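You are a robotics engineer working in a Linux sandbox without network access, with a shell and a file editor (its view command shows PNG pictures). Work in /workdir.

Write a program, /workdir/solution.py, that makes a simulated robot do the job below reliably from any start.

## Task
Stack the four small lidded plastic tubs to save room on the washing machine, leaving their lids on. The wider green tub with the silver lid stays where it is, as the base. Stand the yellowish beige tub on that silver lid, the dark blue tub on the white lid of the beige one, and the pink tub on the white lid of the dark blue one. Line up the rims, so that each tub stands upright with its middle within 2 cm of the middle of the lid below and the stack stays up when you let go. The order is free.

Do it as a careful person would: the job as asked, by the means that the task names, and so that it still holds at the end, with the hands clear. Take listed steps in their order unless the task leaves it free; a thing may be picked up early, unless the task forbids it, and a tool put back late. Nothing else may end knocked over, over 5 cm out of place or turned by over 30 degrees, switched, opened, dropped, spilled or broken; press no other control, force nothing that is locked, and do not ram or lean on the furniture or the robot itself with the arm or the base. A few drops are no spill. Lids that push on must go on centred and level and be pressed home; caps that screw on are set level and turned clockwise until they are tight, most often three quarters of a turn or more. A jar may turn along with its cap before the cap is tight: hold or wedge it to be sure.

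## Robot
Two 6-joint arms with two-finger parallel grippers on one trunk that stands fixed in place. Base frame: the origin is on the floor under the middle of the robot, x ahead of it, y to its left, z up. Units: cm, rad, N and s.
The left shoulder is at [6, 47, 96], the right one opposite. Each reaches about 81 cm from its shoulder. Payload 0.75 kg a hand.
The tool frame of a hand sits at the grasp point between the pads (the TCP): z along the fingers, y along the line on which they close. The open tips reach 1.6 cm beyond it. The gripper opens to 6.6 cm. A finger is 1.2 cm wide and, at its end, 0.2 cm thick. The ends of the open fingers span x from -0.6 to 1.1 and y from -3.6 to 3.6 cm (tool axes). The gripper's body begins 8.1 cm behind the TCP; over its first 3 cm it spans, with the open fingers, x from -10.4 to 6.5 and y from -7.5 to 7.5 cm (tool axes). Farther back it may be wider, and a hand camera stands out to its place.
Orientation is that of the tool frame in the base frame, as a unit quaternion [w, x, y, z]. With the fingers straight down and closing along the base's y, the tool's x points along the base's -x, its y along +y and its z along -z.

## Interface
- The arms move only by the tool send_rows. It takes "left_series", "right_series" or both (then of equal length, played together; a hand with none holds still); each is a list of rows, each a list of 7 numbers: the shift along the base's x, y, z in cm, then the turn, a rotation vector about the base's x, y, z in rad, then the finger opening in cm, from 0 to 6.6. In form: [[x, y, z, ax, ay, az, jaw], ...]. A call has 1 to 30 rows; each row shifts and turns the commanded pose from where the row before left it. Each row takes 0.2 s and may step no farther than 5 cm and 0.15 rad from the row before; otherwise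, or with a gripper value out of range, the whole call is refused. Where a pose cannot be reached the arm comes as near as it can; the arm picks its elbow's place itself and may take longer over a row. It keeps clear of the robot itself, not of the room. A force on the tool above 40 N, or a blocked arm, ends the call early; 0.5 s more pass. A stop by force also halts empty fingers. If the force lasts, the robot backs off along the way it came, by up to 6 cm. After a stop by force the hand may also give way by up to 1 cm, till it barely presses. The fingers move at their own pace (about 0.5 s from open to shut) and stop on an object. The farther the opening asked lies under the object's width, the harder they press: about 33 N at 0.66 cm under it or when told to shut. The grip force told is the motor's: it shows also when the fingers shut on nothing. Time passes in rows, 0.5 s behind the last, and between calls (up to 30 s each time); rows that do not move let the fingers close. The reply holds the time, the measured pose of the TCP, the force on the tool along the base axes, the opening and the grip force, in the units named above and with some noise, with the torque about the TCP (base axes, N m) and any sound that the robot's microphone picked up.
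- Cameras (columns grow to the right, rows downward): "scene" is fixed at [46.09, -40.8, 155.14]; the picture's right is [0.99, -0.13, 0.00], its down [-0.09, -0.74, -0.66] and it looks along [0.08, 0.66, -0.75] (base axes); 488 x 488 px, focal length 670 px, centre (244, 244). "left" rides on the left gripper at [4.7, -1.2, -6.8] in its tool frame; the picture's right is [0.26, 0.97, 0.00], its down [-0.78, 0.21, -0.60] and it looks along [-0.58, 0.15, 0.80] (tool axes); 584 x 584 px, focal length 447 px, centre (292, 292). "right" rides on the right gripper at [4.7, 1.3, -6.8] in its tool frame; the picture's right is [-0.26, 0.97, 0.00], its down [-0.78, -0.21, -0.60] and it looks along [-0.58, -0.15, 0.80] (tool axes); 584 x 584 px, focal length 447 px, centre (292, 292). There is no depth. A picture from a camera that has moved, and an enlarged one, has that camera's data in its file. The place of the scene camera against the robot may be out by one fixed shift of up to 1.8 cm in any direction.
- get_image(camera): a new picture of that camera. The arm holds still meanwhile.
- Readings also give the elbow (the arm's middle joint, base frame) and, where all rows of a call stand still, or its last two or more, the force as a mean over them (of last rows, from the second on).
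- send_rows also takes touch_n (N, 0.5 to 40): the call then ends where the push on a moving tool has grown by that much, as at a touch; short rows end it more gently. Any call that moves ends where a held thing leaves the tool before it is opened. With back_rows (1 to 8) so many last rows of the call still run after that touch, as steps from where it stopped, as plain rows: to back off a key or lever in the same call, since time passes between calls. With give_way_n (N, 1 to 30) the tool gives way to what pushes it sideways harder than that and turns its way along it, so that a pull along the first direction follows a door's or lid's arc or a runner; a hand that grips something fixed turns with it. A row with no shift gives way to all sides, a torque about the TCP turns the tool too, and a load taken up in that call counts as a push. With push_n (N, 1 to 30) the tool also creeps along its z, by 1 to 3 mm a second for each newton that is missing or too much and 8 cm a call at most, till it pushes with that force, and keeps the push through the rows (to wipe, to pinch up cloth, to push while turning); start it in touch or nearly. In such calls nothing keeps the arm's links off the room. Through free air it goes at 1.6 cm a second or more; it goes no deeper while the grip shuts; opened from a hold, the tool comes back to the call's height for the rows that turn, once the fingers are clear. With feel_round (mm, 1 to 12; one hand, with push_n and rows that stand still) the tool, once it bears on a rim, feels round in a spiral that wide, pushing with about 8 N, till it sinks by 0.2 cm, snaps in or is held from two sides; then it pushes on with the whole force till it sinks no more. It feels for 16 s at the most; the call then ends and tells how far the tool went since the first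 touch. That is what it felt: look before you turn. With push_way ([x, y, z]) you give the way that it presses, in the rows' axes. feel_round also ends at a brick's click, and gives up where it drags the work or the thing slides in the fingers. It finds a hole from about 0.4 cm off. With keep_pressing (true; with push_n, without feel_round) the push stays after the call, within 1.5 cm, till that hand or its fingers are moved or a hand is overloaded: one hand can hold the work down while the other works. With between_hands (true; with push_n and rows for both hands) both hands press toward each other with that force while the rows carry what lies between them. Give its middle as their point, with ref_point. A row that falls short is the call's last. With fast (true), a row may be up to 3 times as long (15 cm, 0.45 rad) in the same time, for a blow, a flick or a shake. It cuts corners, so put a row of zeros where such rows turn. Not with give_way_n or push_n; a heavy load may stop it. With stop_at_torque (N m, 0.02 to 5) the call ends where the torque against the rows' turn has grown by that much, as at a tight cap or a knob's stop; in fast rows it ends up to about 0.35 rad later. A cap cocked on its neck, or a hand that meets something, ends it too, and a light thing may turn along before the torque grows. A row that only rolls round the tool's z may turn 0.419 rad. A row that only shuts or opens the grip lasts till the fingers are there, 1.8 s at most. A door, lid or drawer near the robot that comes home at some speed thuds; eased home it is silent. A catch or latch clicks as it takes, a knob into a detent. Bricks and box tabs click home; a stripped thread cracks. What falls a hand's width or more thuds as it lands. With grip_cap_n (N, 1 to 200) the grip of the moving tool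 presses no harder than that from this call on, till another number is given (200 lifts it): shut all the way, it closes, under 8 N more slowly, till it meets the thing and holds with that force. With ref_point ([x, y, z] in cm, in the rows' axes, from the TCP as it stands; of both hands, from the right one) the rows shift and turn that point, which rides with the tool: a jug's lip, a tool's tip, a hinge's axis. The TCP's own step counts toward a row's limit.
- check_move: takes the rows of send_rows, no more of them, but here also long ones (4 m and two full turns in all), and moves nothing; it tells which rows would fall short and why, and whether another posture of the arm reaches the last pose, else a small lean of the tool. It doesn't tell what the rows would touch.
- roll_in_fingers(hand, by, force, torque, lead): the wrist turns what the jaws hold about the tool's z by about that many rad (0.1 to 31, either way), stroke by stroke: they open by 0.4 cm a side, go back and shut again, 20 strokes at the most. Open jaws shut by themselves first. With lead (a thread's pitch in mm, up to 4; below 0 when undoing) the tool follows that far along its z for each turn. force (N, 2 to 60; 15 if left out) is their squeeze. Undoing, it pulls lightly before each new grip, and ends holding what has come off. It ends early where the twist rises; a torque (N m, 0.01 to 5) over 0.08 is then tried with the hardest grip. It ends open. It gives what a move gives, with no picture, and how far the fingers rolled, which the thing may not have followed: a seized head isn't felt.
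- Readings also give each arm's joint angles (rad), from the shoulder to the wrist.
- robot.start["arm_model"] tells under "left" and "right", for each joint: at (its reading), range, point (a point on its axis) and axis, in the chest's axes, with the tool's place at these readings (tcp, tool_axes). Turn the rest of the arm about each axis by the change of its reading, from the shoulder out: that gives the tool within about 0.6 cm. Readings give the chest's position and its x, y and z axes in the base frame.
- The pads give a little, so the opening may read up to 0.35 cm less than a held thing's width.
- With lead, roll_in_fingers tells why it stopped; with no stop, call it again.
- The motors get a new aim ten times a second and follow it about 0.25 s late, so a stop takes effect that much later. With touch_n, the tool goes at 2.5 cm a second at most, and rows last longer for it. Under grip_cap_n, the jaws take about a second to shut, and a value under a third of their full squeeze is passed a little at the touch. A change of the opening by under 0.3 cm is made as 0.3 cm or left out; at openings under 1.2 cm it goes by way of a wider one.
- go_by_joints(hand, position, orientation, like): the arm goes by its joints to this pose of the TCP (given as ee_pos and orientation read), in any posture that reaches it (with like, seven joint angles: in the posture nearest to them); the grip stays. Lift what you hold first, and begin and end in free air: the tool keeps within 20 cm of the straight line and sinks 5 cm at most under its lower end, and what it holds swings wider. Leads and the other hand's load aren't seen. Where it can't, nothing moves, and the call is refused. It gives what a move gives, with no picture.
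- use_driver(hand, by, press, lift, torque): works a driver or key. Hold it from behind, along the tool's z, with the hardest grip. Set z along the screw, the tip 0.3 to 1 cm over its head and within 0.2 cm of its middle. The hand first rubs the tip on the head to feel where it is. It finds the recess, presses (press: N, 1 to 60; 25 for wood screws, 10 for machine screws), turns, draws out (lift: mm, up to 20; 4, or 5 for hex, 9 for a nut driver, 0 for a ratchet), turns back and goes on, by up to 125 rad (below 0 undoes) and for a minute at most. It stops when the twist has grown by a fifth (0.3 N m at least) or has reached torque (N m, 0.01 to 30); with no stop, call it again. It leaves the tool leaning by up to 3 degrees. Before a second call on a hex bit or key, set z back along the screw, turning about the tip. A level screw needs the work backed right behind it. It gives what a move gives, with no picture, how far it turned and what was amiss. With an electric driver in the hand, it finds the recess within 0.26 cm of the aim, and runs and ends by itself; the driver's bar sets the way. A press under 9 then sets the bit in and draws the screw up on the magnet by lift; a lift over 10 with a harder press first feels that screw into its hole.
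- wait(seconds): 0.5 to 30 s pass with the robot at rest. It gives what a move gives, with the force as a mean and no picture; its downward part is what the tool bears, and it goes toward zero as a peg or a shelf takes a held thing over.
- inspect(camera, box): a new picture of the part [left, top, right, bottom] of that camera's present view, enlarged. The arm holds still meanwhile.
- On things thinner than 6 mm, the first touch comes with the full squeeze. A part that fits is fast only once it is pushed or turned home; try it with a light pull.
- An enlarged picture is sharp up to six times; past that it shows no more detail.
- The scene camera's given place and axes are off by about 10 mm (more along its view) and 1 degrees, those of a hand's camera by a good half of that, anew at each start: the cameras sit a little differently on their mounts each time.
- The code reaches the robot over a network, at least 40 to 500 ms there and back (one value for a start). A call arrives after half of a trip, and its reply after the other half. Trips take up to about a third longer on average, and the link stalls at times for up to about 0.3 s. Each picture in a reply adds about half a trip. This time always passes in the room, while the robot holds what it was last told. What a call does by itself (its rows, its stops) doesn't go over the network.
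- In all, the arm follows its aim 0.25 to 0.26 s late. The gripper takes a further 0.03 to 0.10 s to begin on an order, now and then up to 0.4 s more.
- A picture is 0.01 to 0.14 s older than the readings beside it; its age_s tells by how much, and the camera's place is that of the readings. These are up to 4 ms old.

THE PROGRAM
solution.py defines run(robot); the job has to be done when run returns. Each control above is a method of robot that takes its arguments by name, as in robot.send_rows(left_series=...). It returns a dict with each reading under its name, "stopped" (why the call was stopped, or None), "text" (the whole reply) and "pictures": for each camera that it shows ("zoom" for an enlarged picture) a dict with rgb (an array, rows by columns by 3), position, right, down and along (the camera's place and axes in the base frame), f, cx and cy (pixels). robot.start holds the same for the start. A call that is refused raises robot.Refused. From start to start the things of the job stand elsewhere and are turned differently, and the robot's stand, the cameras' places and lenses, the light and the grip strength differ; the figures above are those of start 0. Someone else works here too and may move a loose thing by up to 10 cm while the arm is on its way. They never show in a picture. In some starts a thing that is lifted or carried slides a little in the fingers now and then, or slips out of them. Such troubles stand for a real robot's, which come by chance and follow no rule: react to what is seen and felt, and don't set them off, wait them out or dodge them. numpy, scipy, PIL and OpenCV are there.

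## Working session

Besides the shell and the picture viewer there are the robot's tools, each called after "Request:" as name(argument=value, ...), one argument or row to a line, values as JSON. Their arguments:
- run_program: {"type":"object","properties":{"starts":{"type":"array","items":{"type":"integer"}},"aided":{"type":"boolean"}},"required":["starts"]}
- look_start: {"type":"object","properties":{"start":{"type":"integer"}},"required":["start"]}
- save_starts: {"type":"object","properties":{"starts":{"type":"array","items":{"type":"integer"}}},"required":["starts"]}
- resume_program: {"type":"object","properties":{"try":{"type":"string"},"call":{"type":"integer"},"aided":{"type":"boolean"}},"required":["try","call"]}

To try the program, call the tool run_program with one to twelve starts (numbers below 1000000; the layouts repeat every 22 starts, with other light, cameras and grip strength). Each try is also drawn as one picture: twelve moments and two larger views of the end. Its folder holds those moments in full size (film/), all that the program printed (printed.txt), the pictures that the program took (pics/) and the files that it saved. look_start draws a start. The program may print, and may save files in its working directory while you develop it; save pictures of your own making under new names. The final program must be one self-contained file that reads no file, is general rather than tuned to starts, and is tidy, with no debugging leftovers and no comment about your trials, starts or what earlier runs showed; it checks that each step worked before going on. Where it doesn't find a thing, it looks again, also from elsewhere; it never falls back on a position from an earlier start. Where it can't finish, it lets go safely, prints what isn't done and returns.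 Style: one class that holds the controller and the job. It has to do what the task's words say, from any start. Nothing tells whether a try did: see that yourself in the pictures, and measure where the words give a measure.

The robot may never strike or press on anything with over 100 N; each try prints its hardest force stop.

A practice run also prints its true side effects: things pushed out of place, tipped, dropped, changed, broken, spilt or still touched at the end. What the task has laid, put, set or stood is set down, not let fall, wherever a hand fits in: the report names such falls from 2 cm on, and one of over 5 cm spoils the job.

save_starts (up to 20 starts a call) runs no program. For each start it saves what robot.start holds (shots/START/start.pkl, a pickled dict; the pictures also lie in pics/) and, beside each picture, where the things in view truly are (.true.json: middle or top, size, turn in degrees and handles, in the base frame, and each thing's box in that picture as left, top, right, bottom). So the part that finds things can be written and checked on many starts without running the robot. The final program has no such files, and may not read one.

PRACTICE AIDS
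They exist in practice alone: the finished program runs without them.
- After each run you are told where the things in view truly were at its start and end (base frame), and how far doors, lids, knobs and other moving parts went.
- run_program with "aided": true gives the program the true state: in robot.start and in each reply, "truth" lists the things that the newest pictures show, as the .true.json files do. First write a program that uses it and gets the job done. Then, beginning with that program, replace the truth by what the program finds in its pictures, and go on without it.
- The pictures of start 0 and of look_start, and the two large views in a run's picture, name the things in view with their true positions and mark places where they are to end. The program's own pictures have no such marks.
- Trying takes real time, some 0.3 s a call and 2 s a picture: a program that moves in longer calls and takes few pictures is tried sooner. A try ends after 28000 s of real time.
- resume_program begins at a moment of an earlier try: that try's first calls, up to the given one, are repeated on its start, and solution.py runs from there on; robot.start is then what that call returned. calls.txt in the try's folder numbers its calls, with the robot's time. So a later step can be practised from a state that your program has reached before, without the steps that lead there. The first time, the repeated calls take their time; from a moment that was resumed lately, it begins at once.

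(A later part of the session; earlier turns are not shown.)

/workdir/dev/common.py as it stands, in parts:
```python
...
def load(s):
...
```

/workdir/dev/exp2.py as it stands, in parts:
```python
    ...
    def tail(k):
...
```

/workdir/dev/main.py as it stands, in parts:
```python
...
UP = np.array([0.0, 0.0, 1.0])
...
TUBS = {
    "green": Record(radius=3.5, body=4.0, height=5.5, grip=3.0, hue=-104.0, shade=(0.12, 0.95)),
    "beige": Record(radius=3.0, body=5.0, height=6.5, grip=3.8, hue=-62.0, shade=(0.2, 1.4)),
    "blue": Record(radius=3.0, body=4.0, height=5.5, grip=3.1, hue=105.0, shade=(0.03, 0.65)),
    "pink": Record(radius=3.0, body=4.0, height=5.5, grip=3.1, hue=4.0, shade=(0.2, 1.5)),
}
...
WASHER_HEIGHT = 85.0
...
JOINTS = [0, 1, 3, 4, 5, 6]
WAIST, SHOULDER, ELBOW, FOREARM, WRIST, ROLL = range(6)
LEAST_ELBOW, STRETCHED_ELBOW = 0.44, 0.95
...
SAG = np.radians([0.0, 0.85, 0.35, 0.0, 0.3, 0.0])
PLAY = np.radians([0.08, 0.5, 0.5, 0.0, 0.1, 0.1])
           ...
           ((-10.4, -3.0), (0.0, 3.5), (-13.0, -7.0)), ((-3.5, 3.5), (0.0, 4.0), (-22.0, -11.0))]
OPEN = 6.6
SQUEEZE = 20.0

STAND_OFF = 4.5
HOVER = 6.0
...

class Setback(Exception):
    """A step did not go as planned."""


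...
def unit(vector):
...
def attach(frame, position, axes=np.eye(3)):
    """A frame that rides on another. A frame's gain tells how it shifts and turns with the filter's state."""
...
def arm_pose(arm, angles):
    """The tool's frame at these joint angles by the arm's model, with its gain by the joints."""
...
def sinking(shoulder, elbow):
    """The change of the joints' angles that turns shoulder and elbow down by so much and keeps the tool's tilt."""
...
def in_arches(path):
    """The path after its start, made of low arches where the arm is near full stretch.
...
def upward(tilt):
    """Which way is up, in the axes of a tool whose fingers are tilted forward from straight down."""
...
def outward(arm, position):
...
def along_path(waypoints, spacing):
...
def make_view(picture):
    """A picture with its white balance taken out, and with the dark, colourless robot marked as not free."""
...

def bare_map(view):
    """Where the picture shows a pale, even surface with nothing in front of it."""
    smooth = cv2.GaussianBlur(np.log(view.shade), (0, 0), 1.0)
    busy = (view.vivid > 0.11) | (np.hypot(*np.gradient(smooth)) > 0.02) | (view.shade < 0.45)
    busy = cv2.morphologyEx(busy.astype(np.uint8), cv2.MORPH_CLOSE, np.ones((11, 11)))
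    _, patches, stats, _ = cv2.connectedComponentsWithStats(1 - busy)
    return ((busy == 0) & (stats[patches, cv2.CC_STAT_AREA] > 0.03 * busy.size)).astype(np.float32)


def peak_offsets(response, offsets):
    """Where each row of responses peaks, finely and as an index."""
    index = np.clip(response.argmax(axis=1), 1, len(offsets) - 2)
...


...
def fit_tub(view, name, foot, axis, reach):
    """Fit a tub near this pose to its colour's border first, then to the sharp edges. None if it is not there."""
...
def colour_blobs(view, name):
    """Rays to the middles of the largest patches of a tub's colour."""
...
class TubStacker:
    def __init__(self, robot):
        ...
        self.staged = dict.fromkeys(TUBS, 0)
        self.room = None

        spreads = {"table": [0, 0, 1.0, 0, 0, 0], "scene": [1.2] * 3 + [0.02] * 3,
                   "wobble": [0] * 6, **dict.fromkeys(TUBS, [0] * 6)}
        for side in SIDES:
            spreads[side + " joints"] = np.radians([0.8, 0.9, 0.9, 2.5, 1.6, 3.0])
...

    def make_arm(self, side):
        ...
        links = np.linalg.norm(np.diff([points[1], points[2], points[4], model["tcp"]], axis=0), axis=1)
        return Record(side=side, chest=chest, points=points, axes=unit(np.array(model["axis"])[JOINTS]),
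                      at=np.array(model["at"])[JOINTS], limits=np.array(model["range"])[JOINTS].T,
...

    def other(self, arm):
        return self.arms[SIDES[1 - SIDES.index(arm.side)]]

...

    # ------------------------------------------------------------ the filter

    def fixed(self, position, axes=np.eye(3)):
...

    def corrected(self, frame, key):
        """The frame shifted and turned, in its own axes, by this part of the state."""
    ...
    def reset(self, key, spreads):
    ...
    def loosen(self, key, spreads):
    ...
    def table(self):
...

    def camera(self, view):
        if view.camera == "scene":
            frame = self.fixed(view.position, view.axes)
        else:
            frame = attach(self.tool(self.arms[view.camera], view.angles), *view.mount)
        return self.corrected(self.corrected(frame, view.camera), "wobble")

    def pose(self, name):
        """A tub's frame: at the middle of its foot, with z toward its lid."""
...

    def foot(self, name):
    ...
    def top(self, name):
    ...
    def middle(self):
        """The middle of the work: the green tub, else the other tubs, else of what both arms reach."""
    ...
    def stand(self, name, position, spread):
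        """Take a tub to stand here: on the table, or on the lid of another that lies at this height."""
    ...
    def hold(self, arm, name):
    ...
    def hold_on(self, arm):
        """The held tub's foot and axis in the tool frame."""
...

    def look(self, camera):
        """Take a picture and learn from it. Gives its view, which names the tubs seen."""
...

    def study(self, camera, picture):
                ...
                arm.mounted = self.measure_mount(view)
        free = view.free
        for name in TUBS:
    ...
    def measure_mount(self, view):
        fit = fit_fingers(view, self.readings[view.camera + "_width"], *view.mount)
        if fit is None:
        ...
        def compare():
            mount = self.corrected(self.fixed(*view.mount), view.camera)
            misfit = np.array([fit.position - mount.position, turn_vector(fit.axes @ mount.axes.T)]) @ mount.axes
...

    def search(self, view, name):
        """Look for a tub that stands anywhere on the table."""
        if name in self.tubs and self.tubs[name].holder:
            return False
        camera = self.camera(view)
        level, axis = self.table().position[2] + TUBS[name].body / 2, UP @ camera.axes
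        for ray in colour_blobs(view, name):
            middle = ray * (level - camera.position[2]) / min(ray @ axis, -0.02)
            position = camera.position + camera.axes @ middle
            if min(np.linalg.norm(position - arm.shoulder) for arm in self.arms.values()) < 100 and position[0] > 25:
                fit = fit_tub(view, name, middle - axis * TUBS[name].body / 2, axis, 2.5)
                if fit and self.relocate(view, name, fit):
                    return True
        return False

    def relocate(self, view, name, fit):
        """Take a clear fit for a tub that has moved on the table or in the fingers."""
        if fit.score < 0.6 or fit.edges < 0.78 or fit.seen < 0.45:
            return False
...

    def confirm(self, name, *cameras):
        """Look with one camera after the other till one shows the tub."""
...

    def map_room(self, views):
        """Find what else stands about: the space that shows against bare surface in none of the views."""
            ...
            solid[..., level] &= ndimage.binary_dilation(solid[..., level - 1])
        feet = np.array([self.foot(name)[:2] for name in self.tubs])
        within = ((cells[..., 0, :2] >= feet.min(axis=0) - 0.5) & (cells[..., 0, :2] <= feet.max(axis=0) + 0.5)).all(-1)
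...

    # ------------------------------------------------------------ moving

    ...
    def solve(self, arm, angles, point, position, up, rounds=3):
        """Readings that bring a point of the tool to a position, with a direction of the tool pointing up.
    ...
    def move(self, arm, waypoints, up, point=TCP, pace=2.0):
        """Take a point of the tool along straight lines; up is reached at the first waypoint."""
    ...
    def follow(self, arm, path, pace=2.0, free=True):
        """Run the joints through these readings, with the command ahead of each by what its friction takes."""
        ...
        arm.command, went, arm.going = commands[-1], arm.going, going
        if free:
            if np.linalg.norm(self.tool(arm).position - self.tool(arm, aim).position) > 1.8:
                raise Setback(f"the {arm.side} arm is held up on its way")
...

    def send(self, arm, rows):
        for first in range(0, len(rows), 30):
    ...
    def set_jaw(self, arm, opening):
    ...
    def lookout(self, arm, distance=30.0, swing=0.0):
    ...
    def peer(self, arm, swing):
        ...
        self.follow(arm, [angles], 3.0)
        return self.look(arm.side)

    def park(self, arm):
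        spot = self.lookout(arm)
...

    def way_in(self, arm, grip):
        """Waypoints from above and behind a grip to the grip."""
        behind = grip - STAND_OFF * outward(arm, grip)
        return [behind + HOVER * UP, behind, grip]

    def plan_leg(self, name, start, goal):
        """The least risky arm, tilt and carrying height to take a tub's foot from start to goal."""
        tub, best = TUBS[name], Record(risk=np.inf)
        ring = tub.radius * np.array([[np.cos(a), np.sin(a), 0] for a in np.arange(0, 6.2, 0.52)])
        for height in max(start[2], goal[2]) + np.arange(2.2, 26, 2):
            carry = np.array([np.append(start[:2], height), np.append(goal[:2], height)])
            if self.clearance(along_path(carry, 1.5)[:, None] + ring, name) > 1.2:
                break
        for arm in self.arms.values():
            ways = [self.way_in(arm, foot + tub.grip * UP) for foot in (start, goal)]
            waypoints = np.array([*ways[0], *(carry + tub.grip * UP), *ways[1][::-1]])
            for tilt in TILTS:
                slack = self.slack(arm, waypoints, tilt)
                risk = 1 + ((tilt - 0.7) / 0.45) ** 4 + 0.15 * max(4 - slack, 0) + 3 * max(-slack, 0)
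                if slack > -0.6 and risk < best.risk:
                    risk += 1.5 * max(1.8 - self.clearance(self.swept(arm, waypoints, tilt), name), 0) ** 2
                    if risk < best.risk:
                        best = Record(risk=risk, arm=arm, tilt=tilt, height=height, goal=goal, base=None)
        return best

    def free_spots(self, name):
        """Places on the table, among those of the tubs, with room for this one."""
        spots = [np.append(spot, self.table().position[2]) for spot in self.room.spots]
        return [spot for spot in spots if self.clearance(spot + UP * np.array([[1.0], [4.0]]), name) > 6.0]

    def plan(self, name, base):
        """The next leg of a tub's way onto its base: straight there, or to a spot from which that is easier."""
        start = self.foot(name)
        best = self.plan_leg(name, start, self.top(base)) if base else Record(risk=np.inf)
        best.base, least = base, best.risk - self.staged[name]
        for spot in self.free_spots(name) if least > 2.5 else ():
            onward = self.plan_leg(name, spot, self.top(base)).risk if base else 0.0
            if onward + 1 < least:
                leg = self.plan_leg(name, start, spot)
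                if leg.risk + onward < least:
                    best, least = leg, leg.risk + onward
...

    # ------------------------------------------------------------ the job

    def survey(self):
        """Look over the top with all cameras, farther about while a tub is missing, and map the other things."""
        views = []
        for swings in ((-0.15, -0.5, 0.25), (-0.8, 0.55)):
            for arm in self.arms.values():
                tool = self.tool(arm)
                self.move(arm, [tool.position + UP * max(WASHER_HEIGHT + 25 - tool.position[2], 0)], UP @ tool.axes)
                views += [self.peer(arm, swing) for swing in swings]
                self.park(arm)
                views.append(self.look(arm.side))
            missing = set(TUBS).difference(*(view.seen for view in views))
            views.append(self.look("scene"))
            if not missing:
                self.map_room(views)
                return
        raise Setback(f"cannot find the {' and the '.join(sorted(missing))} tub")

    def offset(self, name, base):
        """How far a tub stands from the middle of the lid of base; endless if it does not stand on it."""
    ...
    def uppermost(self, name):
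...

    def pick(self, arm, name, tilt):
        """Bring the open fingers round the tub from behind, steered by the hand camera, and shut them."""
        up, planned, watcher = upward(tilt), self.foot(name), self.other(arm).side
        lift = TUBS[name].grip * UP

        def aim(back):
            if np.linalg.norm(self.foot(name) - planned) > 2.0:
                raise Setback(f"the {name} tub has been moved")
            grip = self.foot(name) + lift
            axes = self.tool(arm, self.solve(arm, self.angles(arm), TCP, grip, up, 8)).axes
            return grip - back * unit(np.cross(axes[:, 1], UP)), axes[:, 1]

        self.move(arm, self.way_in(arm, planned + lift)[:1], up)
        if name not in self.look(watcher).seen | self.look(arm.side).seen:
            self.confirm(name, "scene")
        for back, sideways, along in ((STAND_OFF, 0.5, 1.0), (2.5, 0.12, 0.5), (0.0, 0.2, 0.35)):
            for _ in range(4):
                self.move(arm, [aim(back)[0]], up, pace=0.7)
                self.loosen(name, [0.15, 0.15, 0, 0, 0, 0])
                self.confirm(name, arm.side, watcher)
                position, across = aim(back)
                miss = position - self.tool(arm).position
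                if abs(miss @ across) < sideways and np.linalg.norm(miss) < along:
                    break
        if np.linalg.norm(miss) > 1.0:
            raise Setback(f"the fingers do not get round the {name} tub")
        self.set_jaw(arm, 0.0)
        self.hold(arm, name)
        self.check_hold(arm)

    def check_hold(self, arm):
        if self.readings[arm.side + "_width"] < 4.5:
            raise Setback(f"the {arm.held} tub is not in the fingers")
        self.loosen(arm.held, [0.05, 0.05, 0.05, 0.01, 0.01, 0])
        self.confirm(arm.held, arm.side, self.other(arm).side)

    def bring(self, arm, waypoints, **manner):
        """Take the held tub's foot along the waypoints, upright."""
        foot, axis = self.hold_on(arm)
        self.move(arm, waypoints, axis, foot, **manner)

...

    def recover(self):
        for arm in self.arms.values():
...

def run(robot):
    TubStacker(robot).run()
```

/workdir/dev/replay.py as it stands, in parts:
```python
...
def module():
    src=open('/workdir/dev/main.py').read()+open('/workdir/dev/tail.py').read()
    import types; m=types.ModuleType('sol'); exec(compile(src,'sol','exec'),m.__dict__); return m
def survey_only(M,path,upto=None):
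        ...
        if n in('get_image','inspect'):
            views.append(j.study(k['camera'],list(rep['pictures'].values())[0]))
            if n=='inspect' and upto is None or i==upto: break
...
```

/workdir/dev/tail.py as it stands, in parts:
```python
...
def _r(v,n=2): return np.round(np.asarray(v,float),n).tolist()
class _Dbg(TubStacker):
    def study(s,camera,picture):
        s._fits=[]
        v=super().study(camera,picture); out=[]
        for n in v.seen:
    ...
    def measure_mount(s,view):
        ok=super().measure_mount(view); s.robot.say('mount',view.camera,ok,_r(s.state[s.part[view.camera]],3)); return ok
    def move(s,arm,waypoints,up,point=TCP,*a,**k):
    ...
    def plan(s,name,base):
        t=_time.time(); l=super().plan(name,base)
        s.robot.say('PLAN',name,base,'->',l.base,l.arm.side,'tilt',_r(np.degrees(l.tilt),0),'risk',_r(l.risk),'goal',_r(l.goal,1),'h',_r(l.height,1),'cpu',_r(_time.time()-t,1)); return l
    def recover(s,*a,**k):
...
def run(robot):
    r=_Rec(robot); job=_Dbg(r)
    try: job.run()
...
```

```bash
cd /workdir; grep -h "RES\|STOP\|REFUSED\|Error" runs/009_*/trace.txt | cut -c1-200; python - <<'E'
import pickle
L=pickle.load(open('/workdir/runs/009_start0/log.pkl','rb'))
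print([round(b[2]['t']-a[2]['t'],1) for a,b in zip(L,L[1:]) if b[0]=='go_by_joints'][:14])
E
```

```text
[13] RES now 21s 0.1/-0.8/22 0.1/0.3/-31 -0.0/0.8/5 0.2/-0.7/19 0.2/-0.2/16 -0.1/0.6/-12 0.1/-0.4/17 -0.0/0.2/-34
[25] RES slow 51s 0.2/-0.7/15 0.1/0.1/-33 0.1/0.5/6 0.4/-1.7/18 0.3/-0.3/17 0.1/0.2/-28 0.2/0.3/8 -0.0/0.8/5
[33] RES tail 26s -0.1/0.8/-4 0.1/0.9/6 0.2/0.2/9 0.1/-1.2/27 0.0/0.9/0 0.0/0.6/4 0.1/0.8/5 0.1/0.3/11
[41] RES tailslow 43s 0.1/0.7/-2 0.1/0.2/-34 0.1/0.9/6 0.1/0.8/6 0.1/0.6/-6 0.2/0.2/-20 0.2/0.5/-11 0.1/-0.1/7
[73] RES joints 28s 0.1/0.2/13 -0.1/0.9/0 -0.1/0.3/-35 0.1/-0.2/17 0.1/0.4/12 -0.1/0.6/-15 -0.1/0.7/8 -0.0/0.8/-0
[13] RES now 22s 0.1/0.1/6 0.0/-0.2/-14 0.1/-0.3/-11 0.1/-0.1/8 0.2/0.2/5 0.1/-0.2/-11 0.2/-0.2/9 0.1/0.3/5
[24] RES slow 52s 0.1/-0.3/11 0.0/-0.4/-22 0.0/0.0/-3 0.1/-0.3/9 0.1/-0.2/8 0.1/-0.3/-12 0.1/-0.0/8 0.1/-0.0/6
[32] RES tail 26s 0.1/0.2/5 0.1/0.1/2 0.0/-0.1/-15 0.1/0.1/4 0.1/0.0/-1 0.1/-0.2/-11 0.0/-0.2/-9 0.0/-0.2/-10
[40] RES tailslow 44s 0.0/0.0/6 0.0/0.1/1 0.0/0.0/7 0.1/-0.2/-12 -0.0/0.0/5 0.0/-0.5/-16 -0.0/0.0/5 0.1/0.0/6
[72] RES joints 30s 0.1/0.1/7 -0.0/-0.2/-15 -0.0/-0.0/-7 0.1/0.3/5 0.1/0.0/8 -0.0/0.1/4 0.0/0.3/5 -0.0/0.2/2
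[0.8, 0.9, 0.9, 0.8, 0.9, 0.9, 0.9, 0.8, 0.9, 0.8, 0.9, 0.8, 0.9, 0.8]
```

```bash
cd /workdir; grep -h "  wait\|  zero" runs/006_start0/trace.txt | sed -n 1,15p | cut -c1-120; python - <<'E'
import pickle,numpy as np
for r,side in (('007_start0','right'),('007_start10','right')):
    L=pickle.load(open(f'/workdir/runs/{r}/log.pkl','rb'))
    out=[]
    for a,b in zip(L,L[1:]):
        k=side+'_joint angles'
        if b[0]=='get_image' and k in b[2] and k in a[2] and b[2][k][3]<0.7: out.append(np.round(np.array(b[2][k])-a[2][k],3)[[1,3]].tolist())
    print(r,out[:12], [k for k in L[4][2] if 'left' not in k and 'right' not in k])
E
```

```text
[10]   wait [0.737, 0.545, 1.103, -0.002, 0.538, 0.009] [-16.2, 13.4, -5.1]
[11]   zero [0.737, 0.546, 1.103, -0.002, 0.538, 0.009] [-14.1, 12.2, -3.9]
[12]   zero [0.737, 0.546, 1.101, -0.002, 0.538, 0.009] [-13.2, 11.6, -3.4]
[15]   wait [0.735, 0.745, 0.75, 0.0, 0.693, 0.003] [-21.0, 19.7, -6.8]
[16]   zero [0.735, 0.747, 0.75, 0.0, 0.693, 0.003] [-18.5, 16.6, -4.9]
[17]   zero [0.735, 0.747, 0.749, 0.0, 0.695, 0.003] [-17.0, 15.2, -4.3]
[20]   wait [0.735, 0.838, 0.579, -0.002, 0.773, 0.003] [-21.8, 19.7, -7.4]
[21]   zero [0.735, 0.838, 0.579, -0.002, 0.773, 0.003] [-19.7, 18.4, -6.8]
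[22]   zero [0.735, 0.838, 0.578, -0.002, 0.773, 0.003] [-18.9, 17.1, -5.5]
[32]   wait [0.735, 0.562, 1.105, -0.002, 0.538, -0.002] [19.1, -18.0, 2.0]
[33]   zero [0.735, 0.562, 1.105, -0.002, 0.538, -0.002] [17.6, -16.2, 2.6]
[34]   zero [0.735, 0.562, 1.105, -0.002, 0.538, -0.002] [16.8, -15.5, 0.8]
[40]   wait [0.731, 0.555, 1.08, 0.017, 0.562, -0.012] [-16.1, -13.1, -5.7]
[41]   zero [0.731, 0.555, 1.079, 0.017, 0.562, -0.012] [-14.5, -12.7, -5.1]
[42]   zero [0.733, 0.555, 1.079, 0.017, 0.562, -0.012] [-13.4, -11.6, -2.7]
007_start0 [] ['stopped', 'text', 'taken', 'truth', 'pictures']
007_start10 [] ['stopped', 'text', 'taken', 'truth', 'pictures']
```

```bash
cd /workdir; grep "look " runs/008_start0/trace.txt | sed -E 's/\[[0-9., -]+\] e/ e/g' | cut -c1-270
```

```text
[4] look left beige e[-1.1, 0.1, -0.3]; blue e[-0.7, 0.2, -0.3]; green e[-0.9, 0.2, -0.3] | gr*(0.90 0.99 1.00 d1.90 a3.8) be*(0.93 0.98 0.55 d0.65 a1.0) bl*(0.88 1.00 1.00 d0.30 a1.4)
[6] look left beige e[-0.2, 0.8, -0.4]; blue e[-0.5, 0.9, -0.4]; green e[-0.3, 1.0, -0.4]; pink e[-0.3, 0.7, -0.4] | gr(0.93 0.88 1.00 d0.26 a0.4) be(0.89 0.97 1.00 d0.55 a1.0) bl(0.90 0.99 1.00 d0.16 a1.3) pi*(0.79 0.90 1.00 d0.84 a2.3)
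[8] look left blue e[-0.4, 0.9, -0.5] | bl(0.92 0.98 1.00 d0.33 a0.7)
[10] look left blue e[-0.3, 1.1, -0.4]; green e[-0.1, 1.1, -0.4]; pink e[0.0, 0.8, -0.4] | gr(0.90 0.96 1.00 d0.22 a0.9) bl(0.92 0.99 1.00 d0.11 a0.4) pi(0.93 0.97 0.98 d0.45 a0.3)
[14] look right beige e[-0.1, 1.2, -0.1]; blue e[-0.5, 1.3, -0.1]; green e[-0.3, 1.3, -0.1]; pink e[-0.2, 1.1, -0.1] | gr(0.91 0.98 0.66 d4.62 a5.4) be(0.85 0.98 1.00 d0.62 a1.6) bl(0.92 0.99 1.00 d0.13 a0.9) pi(0.91 0.92 1.00 d0.17 a0.7)
[16] look right beige e[-0.0, 1.3, -0.2]; blue e[-0.5, 1.5, -0.2]; green e[-0.2, 1.4, -0.2]; pink e[-0.2, 1.2, -0.2] | gr(0.89 0.94 0.82 d0.79 a1.8) be(0.80 0.90 1.00 d0.17 a0.7) bl(0.88 0.94 1.00 d6.95 a9.0) pi(0.81 0.97 1.00 d0.09 a0.7)
[18] look right beige e[0.1, 1.4, -0.2]; green e[-0.1, 1.5, -0.3]; pink e[-0.1, 1.3, -0.2] | gr(0.92 0.88 0.82 d0.28 a0.9) be(0.93 0.99 1.00 d0.05 a0.9) pi(0.90 0.99 1.00 d0.08 a0.5)
[20] look right beige e[0.1, 1.4, -0.3]; blue e[-0.4, 1.5, -0.3]; green e[-0.1, 1.5, -0.3]; pink e[-0.0, 1.3, -0.3] | gr(0.90 0.91 1.00 d0.10 a0.7) be(0.90 0.98 1.00 d0.13 a0.3) bl(0.93 0.98 1.00 d0.17 a1.1) pi(0.90 0.99 1.00 d0.05 a0.3)
[21] look scene beige e[0.1, 1.4, -0.4]; green e[0.1, 1.6, -0.4]; pink e[-0.1, 1.4, -0.4] | gr*(0.77 0.84 1.00 d1.94 a2.6) be(0.66 0.99 0.86 d1.85 a0.6) REJ:bl(0.82 0.84 1.00 d11.54 a4.4) REJ:bl*(0.82 0.84 1.00 d8.86 a4.4) REJ:bl*(0.81 0.84 1.00 d8.57 a4.2) REJ:pi(0.71 
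```

View /workdir/dev/a.png

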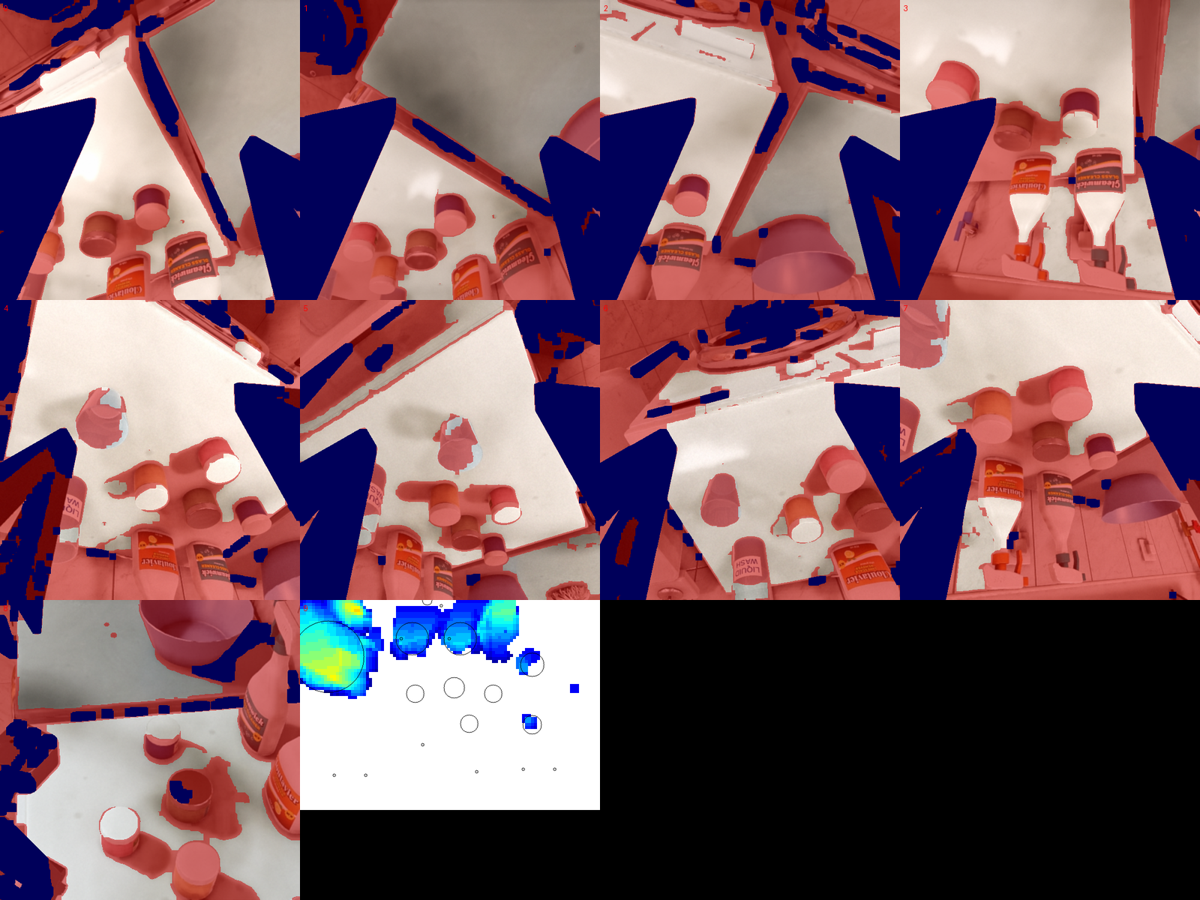

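```bash
cd /workdir/dev; cat > t15.py <<'E'
from replay import *
import cv2,glob
from scipy import ndimage
M=module()
def bare(view,low,grad,grow,close=11):
    smooth = cv2.GaussianBlur(np.log(view.shade), (0, 0), 1.0)
    tint=cv2.GaussianBlur(view.vivid,(0,0),1.5)
    warm=np.abs((view.hue+50+180)%360-180)<60
    busy = (tint > np.where(warm,0.25,low)) | (np.hypot(*np.gradient(smooth)) > grad) | (view.shade < 0.35)
    busy = cv2.morphologyEx(busy.astype(np.uint8), cv2.MORPH_CLOSE, np.ones((close, close)))
    busy = cv2.dilate(busy,np.ones((grow,grow)))
    _, patches, stats, _ = cv2.connectedComponentsWithStats(1 - busy)
    return ((busy == 0) & (stats[patches, cv2.CC_STAT_AREA] > 0.03 * busy.size)).astype(np.float32)
J=[]
for p in sorted(glob.glob('../runs/008_*/log.pkl')):
    j,views,r=survey_only(M,p,20); T={}
    for n,k,rep in r._r.L:
        for t in rep.get('truth',[]) or []: T.setdefault(t['name'],t)
    J.append((j,[v for v in views if v.camera!='scene'],T))
a=np.linspace(0,6.28,24)
for par in [(0.11,0.02,1),(0.07,0.02,1),(0.07,0.02,7),(0.06,0.02,5),(0.07,0.014,5),(0.08,0.03,9)]:
    M.bare_map=lambda v:bare(v,*par); out=[]
    for j,views,T in J:
        j.map_room(views); off=j.foot('beige')-np.array(T['body butter jar']['centre'])+(0,0,2.5)
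        c=np.array(T['dosing cup']['centre'])+off
        def d(P): return j.room.distance[tuple(np.clip(np.round(P-j.room.corner).astype(int),0,np.array(j.room.distance.shape)-1).T)]
        rim=c+np.c_[3.3*np.cos(a),3.3*np.sin(a),3.5+0*a]
        idx=np.argwhere(j.room.solid)+j.room.corner; near=idx[np.linalg.norm(idx[:,:2]-c[:2],axis=1)<7]
        G=j.foot('green'); false=idx[(np.linalg.norm(idx[:,:2]-c[:2],axis=1)>7)&(idx[:,0]<G[0]+1)&(np.linalg.norm(idx[:,:2]-G[:2],axis=1)<32)]
        out.append('%.1f/%.0f/%d'%(d(rim).max(),near[:,2].max()-c[2]+3.5 if len(near) else 0,len(false)))
    print(par,*out)
E
python t15.py
```

```text
(0.11, 0.02, 1) 2.1/7/165 0.3/9/167 0.7/9/9 0.3/9/0 0.3/23/310 0.3/9/0 0.7/8/19 0.3/9/0
(0.07, 0.02, 1) 1.0/8/165 0.3/9/167 0.7/9/9 0.3/9/0 0.3/23/310 0.3/9/53 0.3/9/19 0.3/9/0
(0.07, 0.02, 7) 0.3/9/267 0.3/9/213 0.3/10/26 0.3/9/145 0.3/23/375 0.3/9/185 0.3/9/115 0.3/9/62
(0.06, 0.02, 5) 0.3/9/167 0.3/9/185 0.3/9/52 0.3/9/144 0.3/23/370 0.3/9/159 0.3/9/97 0.3/9/165
(0.07, 0.014, 5) 0.3/9/270 0.3/11/780 0.3/9/216 0.3/10/408 0.3/23/424 0.3/9/351 0.3/17/580 0.3/9/228
(0.08, 0.03, 9) 0.3/9/171 0.3/9/72 0.3/9/23 0.3/9/144 0.3/9/33 0.3/9/9 0.3/9/99 0.3/9/0
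```

```bash
cd /workdir/dev; cat > ed.py <<'E'
class Ed:
    def __init__(s,f='/workdir/dev/main.py'): s.f=f; s.s=open(f).read()
    def rep(s,a,b):
        assert s.s.count(a)==1,(s.s.count(a),a); s.s=s.s.replace(a,b)
    def between(s,a,b,new):
        i=s.s.index(a); j=s.s.index(b,i); s.s=s.s[:i]+new+s.s[j:]
    def save(s): open(s.f,'w').write(s.s)
E
python - <<'E'
from ed import Ed
e=Ed()
e.between('STAND_OFF = 4.5','class Setback','''STAND_OFF, SLOPE = 5.0, 0.75
HOVER = 3.0
TILTS = np.radians(np.arange(20, 66, 3))
LINED_UP = 1.1
MOST_ROUNDS = 20


''')
e.between('def bare_map(','def peak_offsets','''def bare_map(view):
    """Where the picture shows an even, grey surface with nothing in front of it. Shadows have a warm tint."""
    smooth = cv2.GaussianBlur(np.log(view.shade), (0, 0), 1.0)
    tinted = cv2.GaussianBlur(view.vivid, (0, 0), 1.5) > np.where(np.abs(view.hue + 50) < 60, 0.25, 0.08)
    busy = tinted | (np.hypot(*np.gradient(smooth)) > 0.03) | (view.shade < 0.35)
    busy = cv2.erode(cv2.dilate(busy.astype(np.uint8), np.ones((19, 19))), np.ones((11, 11)))
    _, patches, stats, _ = cv2.connectedComponentsWithStats(1 - busy)
    return ((busy == 0) & (stats[patches, cv2.CC_STAT_AREA] > 0.03 * busy.size)).astype(np.float32)


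''')
e.rep('''        self.room = None

        spreads = {"table": [0, 0, 1.0, 0, 0, 0], "scene": [1.2] * 3 + [0.02] * 3,
                   "wobble": [0] * 6, **dict.fromkeys(TUBS, [0] * 6)}
''','''        self.room = None
        self.spots = []

        spreads = {"table": [0, 0, 1.0, 0, 0, 0], "wobble": [0] * 6, **dict.fromkeys(TUBS, [0] * 6)}
''')
e.between('        return Record(side=side, chest','    def other(','''        tool_axes = Rotation.from_matrix(np.transpose(model["tool_axes"])).as_matrix()
        return Record(side=side, chest=chest, points=points, axes=unit(np.array(model["axis"])[JOINTS]),
                      at=np.array(model["at"])[JOINTS], limits=np.array(model["range"])[JOINTS].T,
                      tcp=np.array(model["tcp"]), tool_axes=tool_axes, shoulder=chest + points[1],
                      reach=links[0] + links[1] - 0.8, hand=links[2], sag=SAG, play=PLAY, going=np.zeros(6),
                      command=None, jaw=OPEN, held=None, origin=None, mounted=False)

''')
e.between('    def camera(self','    def pose(self','''    def camera(self, view):
        frame = attach(self.tool(view.arm, view.angles), *view.mount)
        return self.corrected(self.corrected(frame, view.arm.side), "wobble")

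''')
e.between('    def look(self','        free = view.free','''    def look(self, arm):
        """Take a picture with a hand's camera and learn from it. Gives its view, which names the tubs seen."""
        return self.study(arm, self.robot.get_image(camera=arm.side)["pictures"][arm.side])

    def study(self, arm, picture):
        view = make_view(picture)
        view.arm, view.angles, view.seen = arm, self.angles(arm), set()
        nominal = arm_pose(arm, view.angles)
        view.mount = (view.position - nominal.position) @ nominal.axes, nominal.axes.T @ view.axes
        self.reset("wobble", [0.03] * 3 + [0.002] * 3)
        if not arm.mounted and not arm.held:
            arm.mounted = self.measure_mount(view)
''')
e.rep('self.readings[view.camera + "_width"]','self.width(view.arm)')
e.rep('self.fixed(*view.mount), view.camera)','self.fixed(*view.mount), view.arm.side)')
e.rep('''    # ------------------------------------------------------------ the filter
''','''    def width(self, arm):
        return self.readings[arm.side + "_width"]

    # ------------------------------------------------------------ the filter
''')
e.between('    def search(self','    def relocate(','''    def search(self, view, name):
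        """Look for a tub that stands anywhere on the table or on another tub."""
        if name in self.tubs and self.tubs[name].holder:
            return False
        camera, half = self.camera(view), TUBS[name].body / 2
        supports = [(self.top(other), 4.0) for other in self.tubs if other != name]
        supports.append((np.append(self.middle()[:2], self.table().position[2]), 45.0))
        axis = UP @ camera.axes
        for ray in colour_blobs(view, name):
            for centre, radius in supports:
                foot = ray * (centre[2] + half - camera.position[2]) / min(ray @ axis, -0.02) - axis * half
                if np.linalg.norm(camera.position + camera.axes @ foot - centre) < radius:
                    fit = fit_tub(view, name, foot, axis, 2.5)
                    if fit and self.relocate(view, name, fit):
                        return True
        return False

''')
e.between('    def confirm(self','    def map_room(','''    def confirm(self, name, arm):
        """See a tub with this hand's camera, or else with the other one."""
        if not any(name in self.look(viewer).seen for viewer in (arm, self.other(arm))):
            raise Setback(f"the {name} tub is not where it was")

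''')
e.between('        feet = np.array([self.foot(name)[:2]','    # ------------------------------------------------------------ moving','''        self.room = Record(corner=corner, distance=ndimage.distance_transform_edt(~solid) - 0.3)
        if not self.spots:
            feet = np.array([self.foot(name)[:2] for name in self.tubs])
            hull = cv2.convexHull(feet.astype(np.float32))
            grid = cells[::2, ::2, 0, :2].reshape(-1, 2).tolist()
            self.spots = [*feet, *(spot for spot in grid if cv2.pointPolygonTest(hull, spot, True) > -1.0)]

''')
e.between('        if free:\n','    def send(self','''        if free and aim[ELBOW] > STRETCHED_ELBOW:
            if np.linalg.norm(self.tool(arm).position - self.tool(arm, aim).position) > 2.0:
                raise Setback(f"the {arm.side} arm is held up on its way")
            surprise = (self.angles(arm) - aim) * (aim != start) * (PLAY > 0)
            play = np.clip(arm.play - 0.25 * going * surprise * (going != went), 0.4 * PLAY, 2 * PLAY)
            arm.sag, arm.play = arm.sag + 0.7 * surprise + going * (play - arm.play), play

''')
e.rep('''        return self.look(arm.side)

    def park(''','''        return self.look(arm)

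    def park(''')
e.between('    def way_in(self','    # ------------------------------------------------------------ the job','''    def way_in(self, arm, grip):
        """Waypoints from the lookout down to a grip."""
        behind = grip + STAND_OFF * (SLOPE * UP - outward(arm, grip))
        return [self.lookout(arm), behind + HOVER * UP, behind, grip]

    def carrying_height(self, name, start, goal):
        """The least height at which a tub's foot passes clear of everything from above start to above goal."""
        ring = TUBS[name].radius * np.array([[np.cos(a), np.sin(a), 0] for a in np.arange(0, 6.2, 0.52)])
        for height in max(start[2], goal[2] + HOVER) + np.arange(0, 24, 1.5):
            line = along_path([np.append(start[:2], height), np.append(goal[:2], height)], 1.5)
            if self.clearance(line[:, None] + ring, name) > 2.0 and height > start[2] + 2.0:
                break
        return height

    def plan_leg(self, name, start, goal, base):
        """The least risky arm and tilt to take a tub's foot from start to goal, which is on base or the table."""
        best, lift = Record(risk=np.inf), TUBS[name].grip * UP
        height = self.carrying_height(name, start, goal)
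        for arm in self.arms.values():
            over = [np.append(foot[:2], height) + lift for foot in (start, goal)]
            waypoints = np.array([*self.way_in(arm, start + lift), *over, *self.way_in(arm, goal + lift)[::-1]])
            for tilt in TILTS:
                taking, carrying = self.slack(arm, start + lift, tilt), self.slack(arm, waypoints, tilt)
                risk = (1 + ((tilt - 0.7) / 0.45) ** 4 + 0.5 * max(3.8 - taking, 0) + 0.2 * max(3.8 - carrying, 0)
                        + 2 * max(0.5 - carrying, 0))
                if carrying > -0.8 and risk < best.risk:
                    risk += 1.5 * max(1.8 - self.clearance(self.swept(arm, waypoints, tilt), name), 0) ** 2
                    if risk < best.risk:
                        best = Record(risk=risk, arm=arm, tilt=tilt, goal=goal, base=base)
        return best

    def stopovers(self, name, base):
        """Places to stand a tub for a while, each with the tub whose lid it is: None for the table."""
        spots = [np.append(spot, self.table().position[2]) for spot in self.spots]
        places = [(spot, None) for spot in spots if self.clearance(spot + np.outer([1, 4], UP), name) > 6.0]
        waiting = list(TUBS)[list(TUBS).index(name) + 1:] if base else []
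        return [(self.top(other), other) for other in waiting if self.uppermost(other) == other] + places

    def plan(self, name, base):
        """The next leg of a tub's way onto its base: straight there, or to a place from which that is easier."""
        start = self.foot(name)
        best = self.plan_leg(name, start, self.top(base), base) if base else Record(risk=np.inf)
        least = best.risk - self.staged[name]
        for place, support in self.stopovers(name, base) if least > 2.8 else ():
            onward = self.plan_leg(name, place, self.top(base), base).risk + 0.5 if base else 0.0
            if onward + 1 < least:
                leg = self.plan_leg(name, start, place, support)
                if leg.risk + onward < least:
                    best, least = leg, leg.risk + onward
        if best.risk > 12:
            raise Setback(f"there is no safe way to take the {name} tub")
        return best

''')
e.between('    def survey(self','    def offset(self','''    def survey(self):
        """Look over the top from several places, farther about while a tub is missing, and map the other things."""
        views = []
        for swings in ((-0.15, -0.5, 0.25), (-0.8, 0.55)):
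            for arm in self.arms.values():
                tool = self.tool(arm)
                self.move(arm, [tool.position + UP * max(WASHER_HEIGHT + 25 - tool.position[2], 0)], UP @ tool.axes)
                views += [self.peer(arm, swing) for swing in swings]
                self.park(arm)
                views.append(self.look(arm))
            missing = set(TUBS).difference(*(view.seen for view in views))
            if not missing:
                self.map_room(views)
                return
        raise Setback(f"cannot find the {' and the '.join(sorted(missing))} tub")

''')
e.between('    def pick(self','def run(robot)','''    def pick(self, arm, name, tilt):
        """Bring the open fingers round the tub from behind and above, steered by the hand camera, and shut them."""
        up, planned, lift = upward(tilt), self.foot(name), TUBS[name].grip * UP

        def aim(back):
            if np.linalg.norm(self.foot(name) - planned) > 1.5:
                raise Setback(f"the {name} tub has been moved")
            return self.foot(name) + lift + back * (SLOPE * UP - unit(np.cross(self.tool(arm).axes[:, 1], UP)))

        self.move(arm, [self.way_in(arm, planned + lift)[1]], up)
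        if name not in self.look(self.other(arm)).seen | self.look(arm).seen:
            raise Setback(f"the {name} tub is not where it was")
        for back, sideways, along in ((STAND_OFF, 0.4, 1.0), (3.0, 0.12, 0.6), (0.0, 0.2, 0.4)):
            for _ in range(3):
                self.move(arm, [aim(back)], up, pace=0.7)
                self.loosen(name, [0.15, 0.15, 0, 0, 0, 0])
                self.confirm(name, arm)
                miss = aim(back) - self.tool(arm).position
                if abs(miss @ self.tool(arm).axes[:, 1]) < sideways and np.linalg.norm(miss) < along:
                    break
            if np.linalg.norm(miss) > 2 * along:
                raise Setback(f"the fingers do not get round the {name} tub")
        arm.origin = Record(goal=self.foot(name), base=self.tubs[name].support)
        self.set_jaw(arm, 0.0)
        self.hold(arm, name)

    def check_hold(self, arm, sure):
        """Feel that the tub is still in the fingers and see how it sits there; with sure, it has to be seen."""
        if self.width(arm) < HOLDING:
            raise Setback(f"the {arm.held} tub is not in the fingers")
        self.loosen(arm.held, [0.1, 0.1, 0.1, 0.015, 0.015, 0])
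        if sure:
            self.confirm(arm.held, arm)
        else:
            self.look(arm)

    def bring(self, arm, waypoints, pace):
        """Take the held tub's foot along the waypoints, upright."""
        foot, axis = self.hold_on(arm)
        self.move(arm, waypoints, axis, foot, pace)

    def landing(self, arm, leg):
        """Where the held tub is to stand, and how it and the joints go for each cm that it sinks onto that place."""
        goal = self.top(leg.base) if leg.base else leg.goal
        foot, axis = self.hold_on(arm)
        frame = attach(self.tool(arm, self.solve(arm, self.angles(arm), foot, goal, axis, 12)), foot)
        if np.linalg.norm(frame.position - goal) > 1.0:
            raise Setback(f"the place for the {arm.held} tub is out of reach")
        way = frame.gain[:3, self.part[arm.side + " joints"]] @ sinking(1, 1)
        return goal, way / -way[2], sinking(1, 1) / -way[2]

    def carry(self, arm, leg, sure):
        """Take the held tub up, across, and down to just over its place."""
        self.check_hold(arm, sure)
        goal, way, _ = self.landing(arm, leg)
        start, hover = self.foot(arm.held), goal - HOVER * way
        height = self.carrying_height(arm.held, start, goal)
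        self.bring(arm, [start + 2 * UP], 0.7)
        self.check_hold(arm, sure)
        waypoints = [np.append(spot[:2], height) for spot in (start, hover)]
        self.bring(arm, waypoints + [hover] * bool(height > hover[2] + 1.0), 1.6)

    def set_down(self, arm, leg, sure):
        """Line the held tub up under the other hand's camera, lower it till it stands, and let go."""
        name, presses = arm.held, [0.3, 0.6, 0.9]
        for attempt in range(12):
            self.check_hold(arm, sure)
            if leg.base and sure:
                self.confirm(leg.base, self.other(arm))
            else:
                self.look(self.other(arm))
            goal, way, step = self.landing(arm, leg)
            height, lean = self.foot(name)[2] - goal[2], np.linalg.norm(self.pose(name).axes[:2, 2])
            miss = np.linalg.norm(self.foot(name) + height * way - goal)
            if miss > 3.0:
                break
            if miss > 0.35 + 0.08 * attempt or lean > 0.045 + 0.01 * attempt:
                self.bring(arm, [goal - HOVER * way], 1.0)
            elif height > 1.6:
                self.follow(arm, [self.angles(arm) + step * (height - 1.0)], 0.4, free=False)
            elif height > 0.15 and presses:
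                self.follow(arm, [self.angles(arm) + step * (height + presses.pop(0))], 0.25, free=False)
            elif height < 0.7:
                return self.let_go(arm)
            else:
                break
        raise Setback(f"the {name} tub does not get down onto its place")

    def let_go(self, arm):
        name, foot = arm.held, self.foot(arm.held)
        self.set_jaw(arm, OPEN)
        arm.held = None
        self.stand(name, foot, 0.5)
        self.back_out(arm)

    def back_out(self, arm):
        """Draw the open fingers up and back from what is between them."""
        angles = self.angles(arm)
        away = angles - sinking(0.13, 0.02) + 0.2 * np.eye(6)[WRIST]
        self.follow(arm, in_arches([angles, away]), 0.8, free=False)

    def transfer(self, name, base):
        """Take a tub one leg of its way, trying again from where the hand is as long as it holds the tub."""
        leg = self.plan(name, base)
        self.pick(leg.arm, name, leg.tilt)
        self.staged[name] += leg.base != base
        for tries_left in (2, 1, 0):
            try:
                self.carry(leg.arm, leg, sure=True)
                return self.set_down(leg.arm, leg, sure=True)
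            except Setback as setback:
                if not (tries_left and leg.arm.held and self.width(leg.arm) > HOLDING):
                    raise
                print(f"Setback: {setback}.")

    def clear_hands(self):
        """Put back what a hand still holds, and take both hands out of the way, open."""
        for arm in self.arms.values():
            if arm.held and self.width(arm) > HOLDING:
                self.carry(arm, arm.origin, sure=False)
                self.set_down(arm, arm.origin, sure=False)
            if arm.held:
                del self.tubs[arm.held]
                arm.held = None
            if arm.jaw != OPEN:
                self.set_jaw(arm, OPEN)
            if self.clearance(self.tool(arm).position[None], None) < 2.0:
                self.back_out(arm)
            self.park(arm)

    def take_stock(self):
        """See all the tubs, with the hands out of the way."""
        if self.room:
            self.clear_hands()
        if not self.room or set(TUBS).difference(*(self.look(arm).seen for arm in self.arms.values())):
            self.survey()

    def run(self):
        for _ in range(MOST_ROUNDS):
            try:
                self.take_stock()
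                transfer = self.next_transfer()
                if transfer is None:
                    break
                self.transfer(*transfer)
            except (Setback, self.robot.Refused) as setback:
                print(f"Setback: {setback}.")
        for base, name in zip(TUBS, list(TUBS)[1:]):
            print(f"{name} on {base}: {self.offset(name, base):.2f} cm off")


''')
e.rep('OPEN = 6.6\n','OPEN, HOLDING = 6.6, 4.5\n')
e.save()
t=Ed('/workdir/dev/tail.py')
t.rep("def study(s,camera,picture):","def study(s,arm,picture):\n        camera=arm.side")
t.rep("super().study(camera,picture)","super().study(arm,picture)")
t.rep("s.robot.say('mount',view.camera,ok,_r(s.state[s.part[view.camera]],3))","s.robot.say('mount',view.arm.side,ok)")
t.rep(",'h',_r(l.height,1)","")
t.between("    def recover(s","def run(robot)","")
t.rep("class _Dbg(","_print=print\ndef print(*a):\n    _print(*a)\n    if _R: _R[0].say('PRINT',*a)\n_R=[]\nclass _Dbg(")
t.rep("r=_Rec(robot); job","r=_Rec(robot); _R.append(r); job")
t.save()
r=Ed('/workdir/dev/replay.py'); r.rep("j.study(k['camera'],","j.study(j.arms[k['camera']],"); r.save()
E
cat > t16.py <<'E'
from replay import *
import glob,time
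M=module()
for p in sorted(glob.glob('../runs/008_*/log.pkl')):
    j,views,r=survey_only(M,p,20); j.map_room(views); out=[]; t=time.time()
    for _ in range(7):
        tr=j.next_transfer()
        if tr is None: break
        l=j.plan(*tr); j.staged[tr[0]]+=l.base!=tr[1]; lift=M.TUBS[tr[0]].grip*M.UP
        out.append('%s>%s %s%.0f r%.1f s%.1f/%.1f'%(tr[0][:2],l.base[:2] if l.base else (l.goal-j.foot('green'))[:2].round(),l.arm.side[0],np.degrees(l.tilt),l.risk,j.slack(l.arm,j.foot(tr[0])+lift,l.tilt),j.slack(l.arm,l.goal+lift,l.tilt)))
        j.stand(tr[0],l.goal,0.1)
    print(p[12:-8],j.foot('green')[:2].round(),'%.0fs'%(time.time()-t),' | '.join(out))
E
python t16.py
```

```text
start0 [64.  5.] 0s be>pi r38 r2.4 s3.3/5.0 | be>gr l59 r1.3 s9.7/4.3 | bl>be l59 r1.9 s13.7/3.1 | pi>bl l62 r2.3 s10.9/2.3
start10 [57.  3.] 3s be>pi r29 r1.0 s6.7/7.1 | be>gr l47 r1.0 s10.3/5.6 | bl>be l53 r1.5 s17.4/5.8 | pi>[-2. 13.] l26 r1.2 s5.0/9.4 | pi>bl l56 r1.6 s18.1/4.8
start11 [62. -7.] 1s be>gr r38 r1.8 s10.7/1.2 | bl>pi l59 r1.9 s9.0/2.8 | bl>be r56 r1.6 s18.9/5.0 | pi>bl r59 r1.8 s20.3/4.1
start14 [52.  3.] 6s be>pi r29 r1.0 s11.3/10.9 | be>gr l41 r1.0 s11.2/7.4 | bl>be l47 r1.5 s20.1/7.5 | pi>bl l65 r3.7 s18.0/10.7
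start18 [65.  3.] 1s be>pi r41 r3.1 s4.2/6.0 | be>gr l59 r3.4 s8.3/2.7 | bl>pi l53 r1.5 s10.7/7.0 | bl>be l59 r3.7 s8.4/1.5 | pi>bl l65 r4.4 s10.0/1.5
start29 [63. 13.] 3s be>pi r59 r8.0 s4.6/5.3 | be>gr l50 r1.0 s14.1/7.5 | bl>be l50 r2.8 s15.9/6.0 | pi>bl l53 r2.9 s15.9/4.9
start6 [66. -6.] 1s be>pi r41 r1.0 s7.6/11.0 | be>gr r59 r8.1 s16.0/3.4 | bl>[-6.  8.] l50 r1.0 s4.8/4.6 | bl>be r59 r8.4 s4.0/2.2 | pi>[-6. -8.] r41 r1.0 s12.3/9.1 | pi>bl r65 r5.4 s14.6/2.2
start7 [63. 13.] 3s be>pi r59 r8.0 s4.6/5.2 | be>gr l50 r1.0 s14.1/7.5 | bl>be l50 r2.8 s15.9/5.9 | pi>bl l53 r2.9 s15.9/4.9
```

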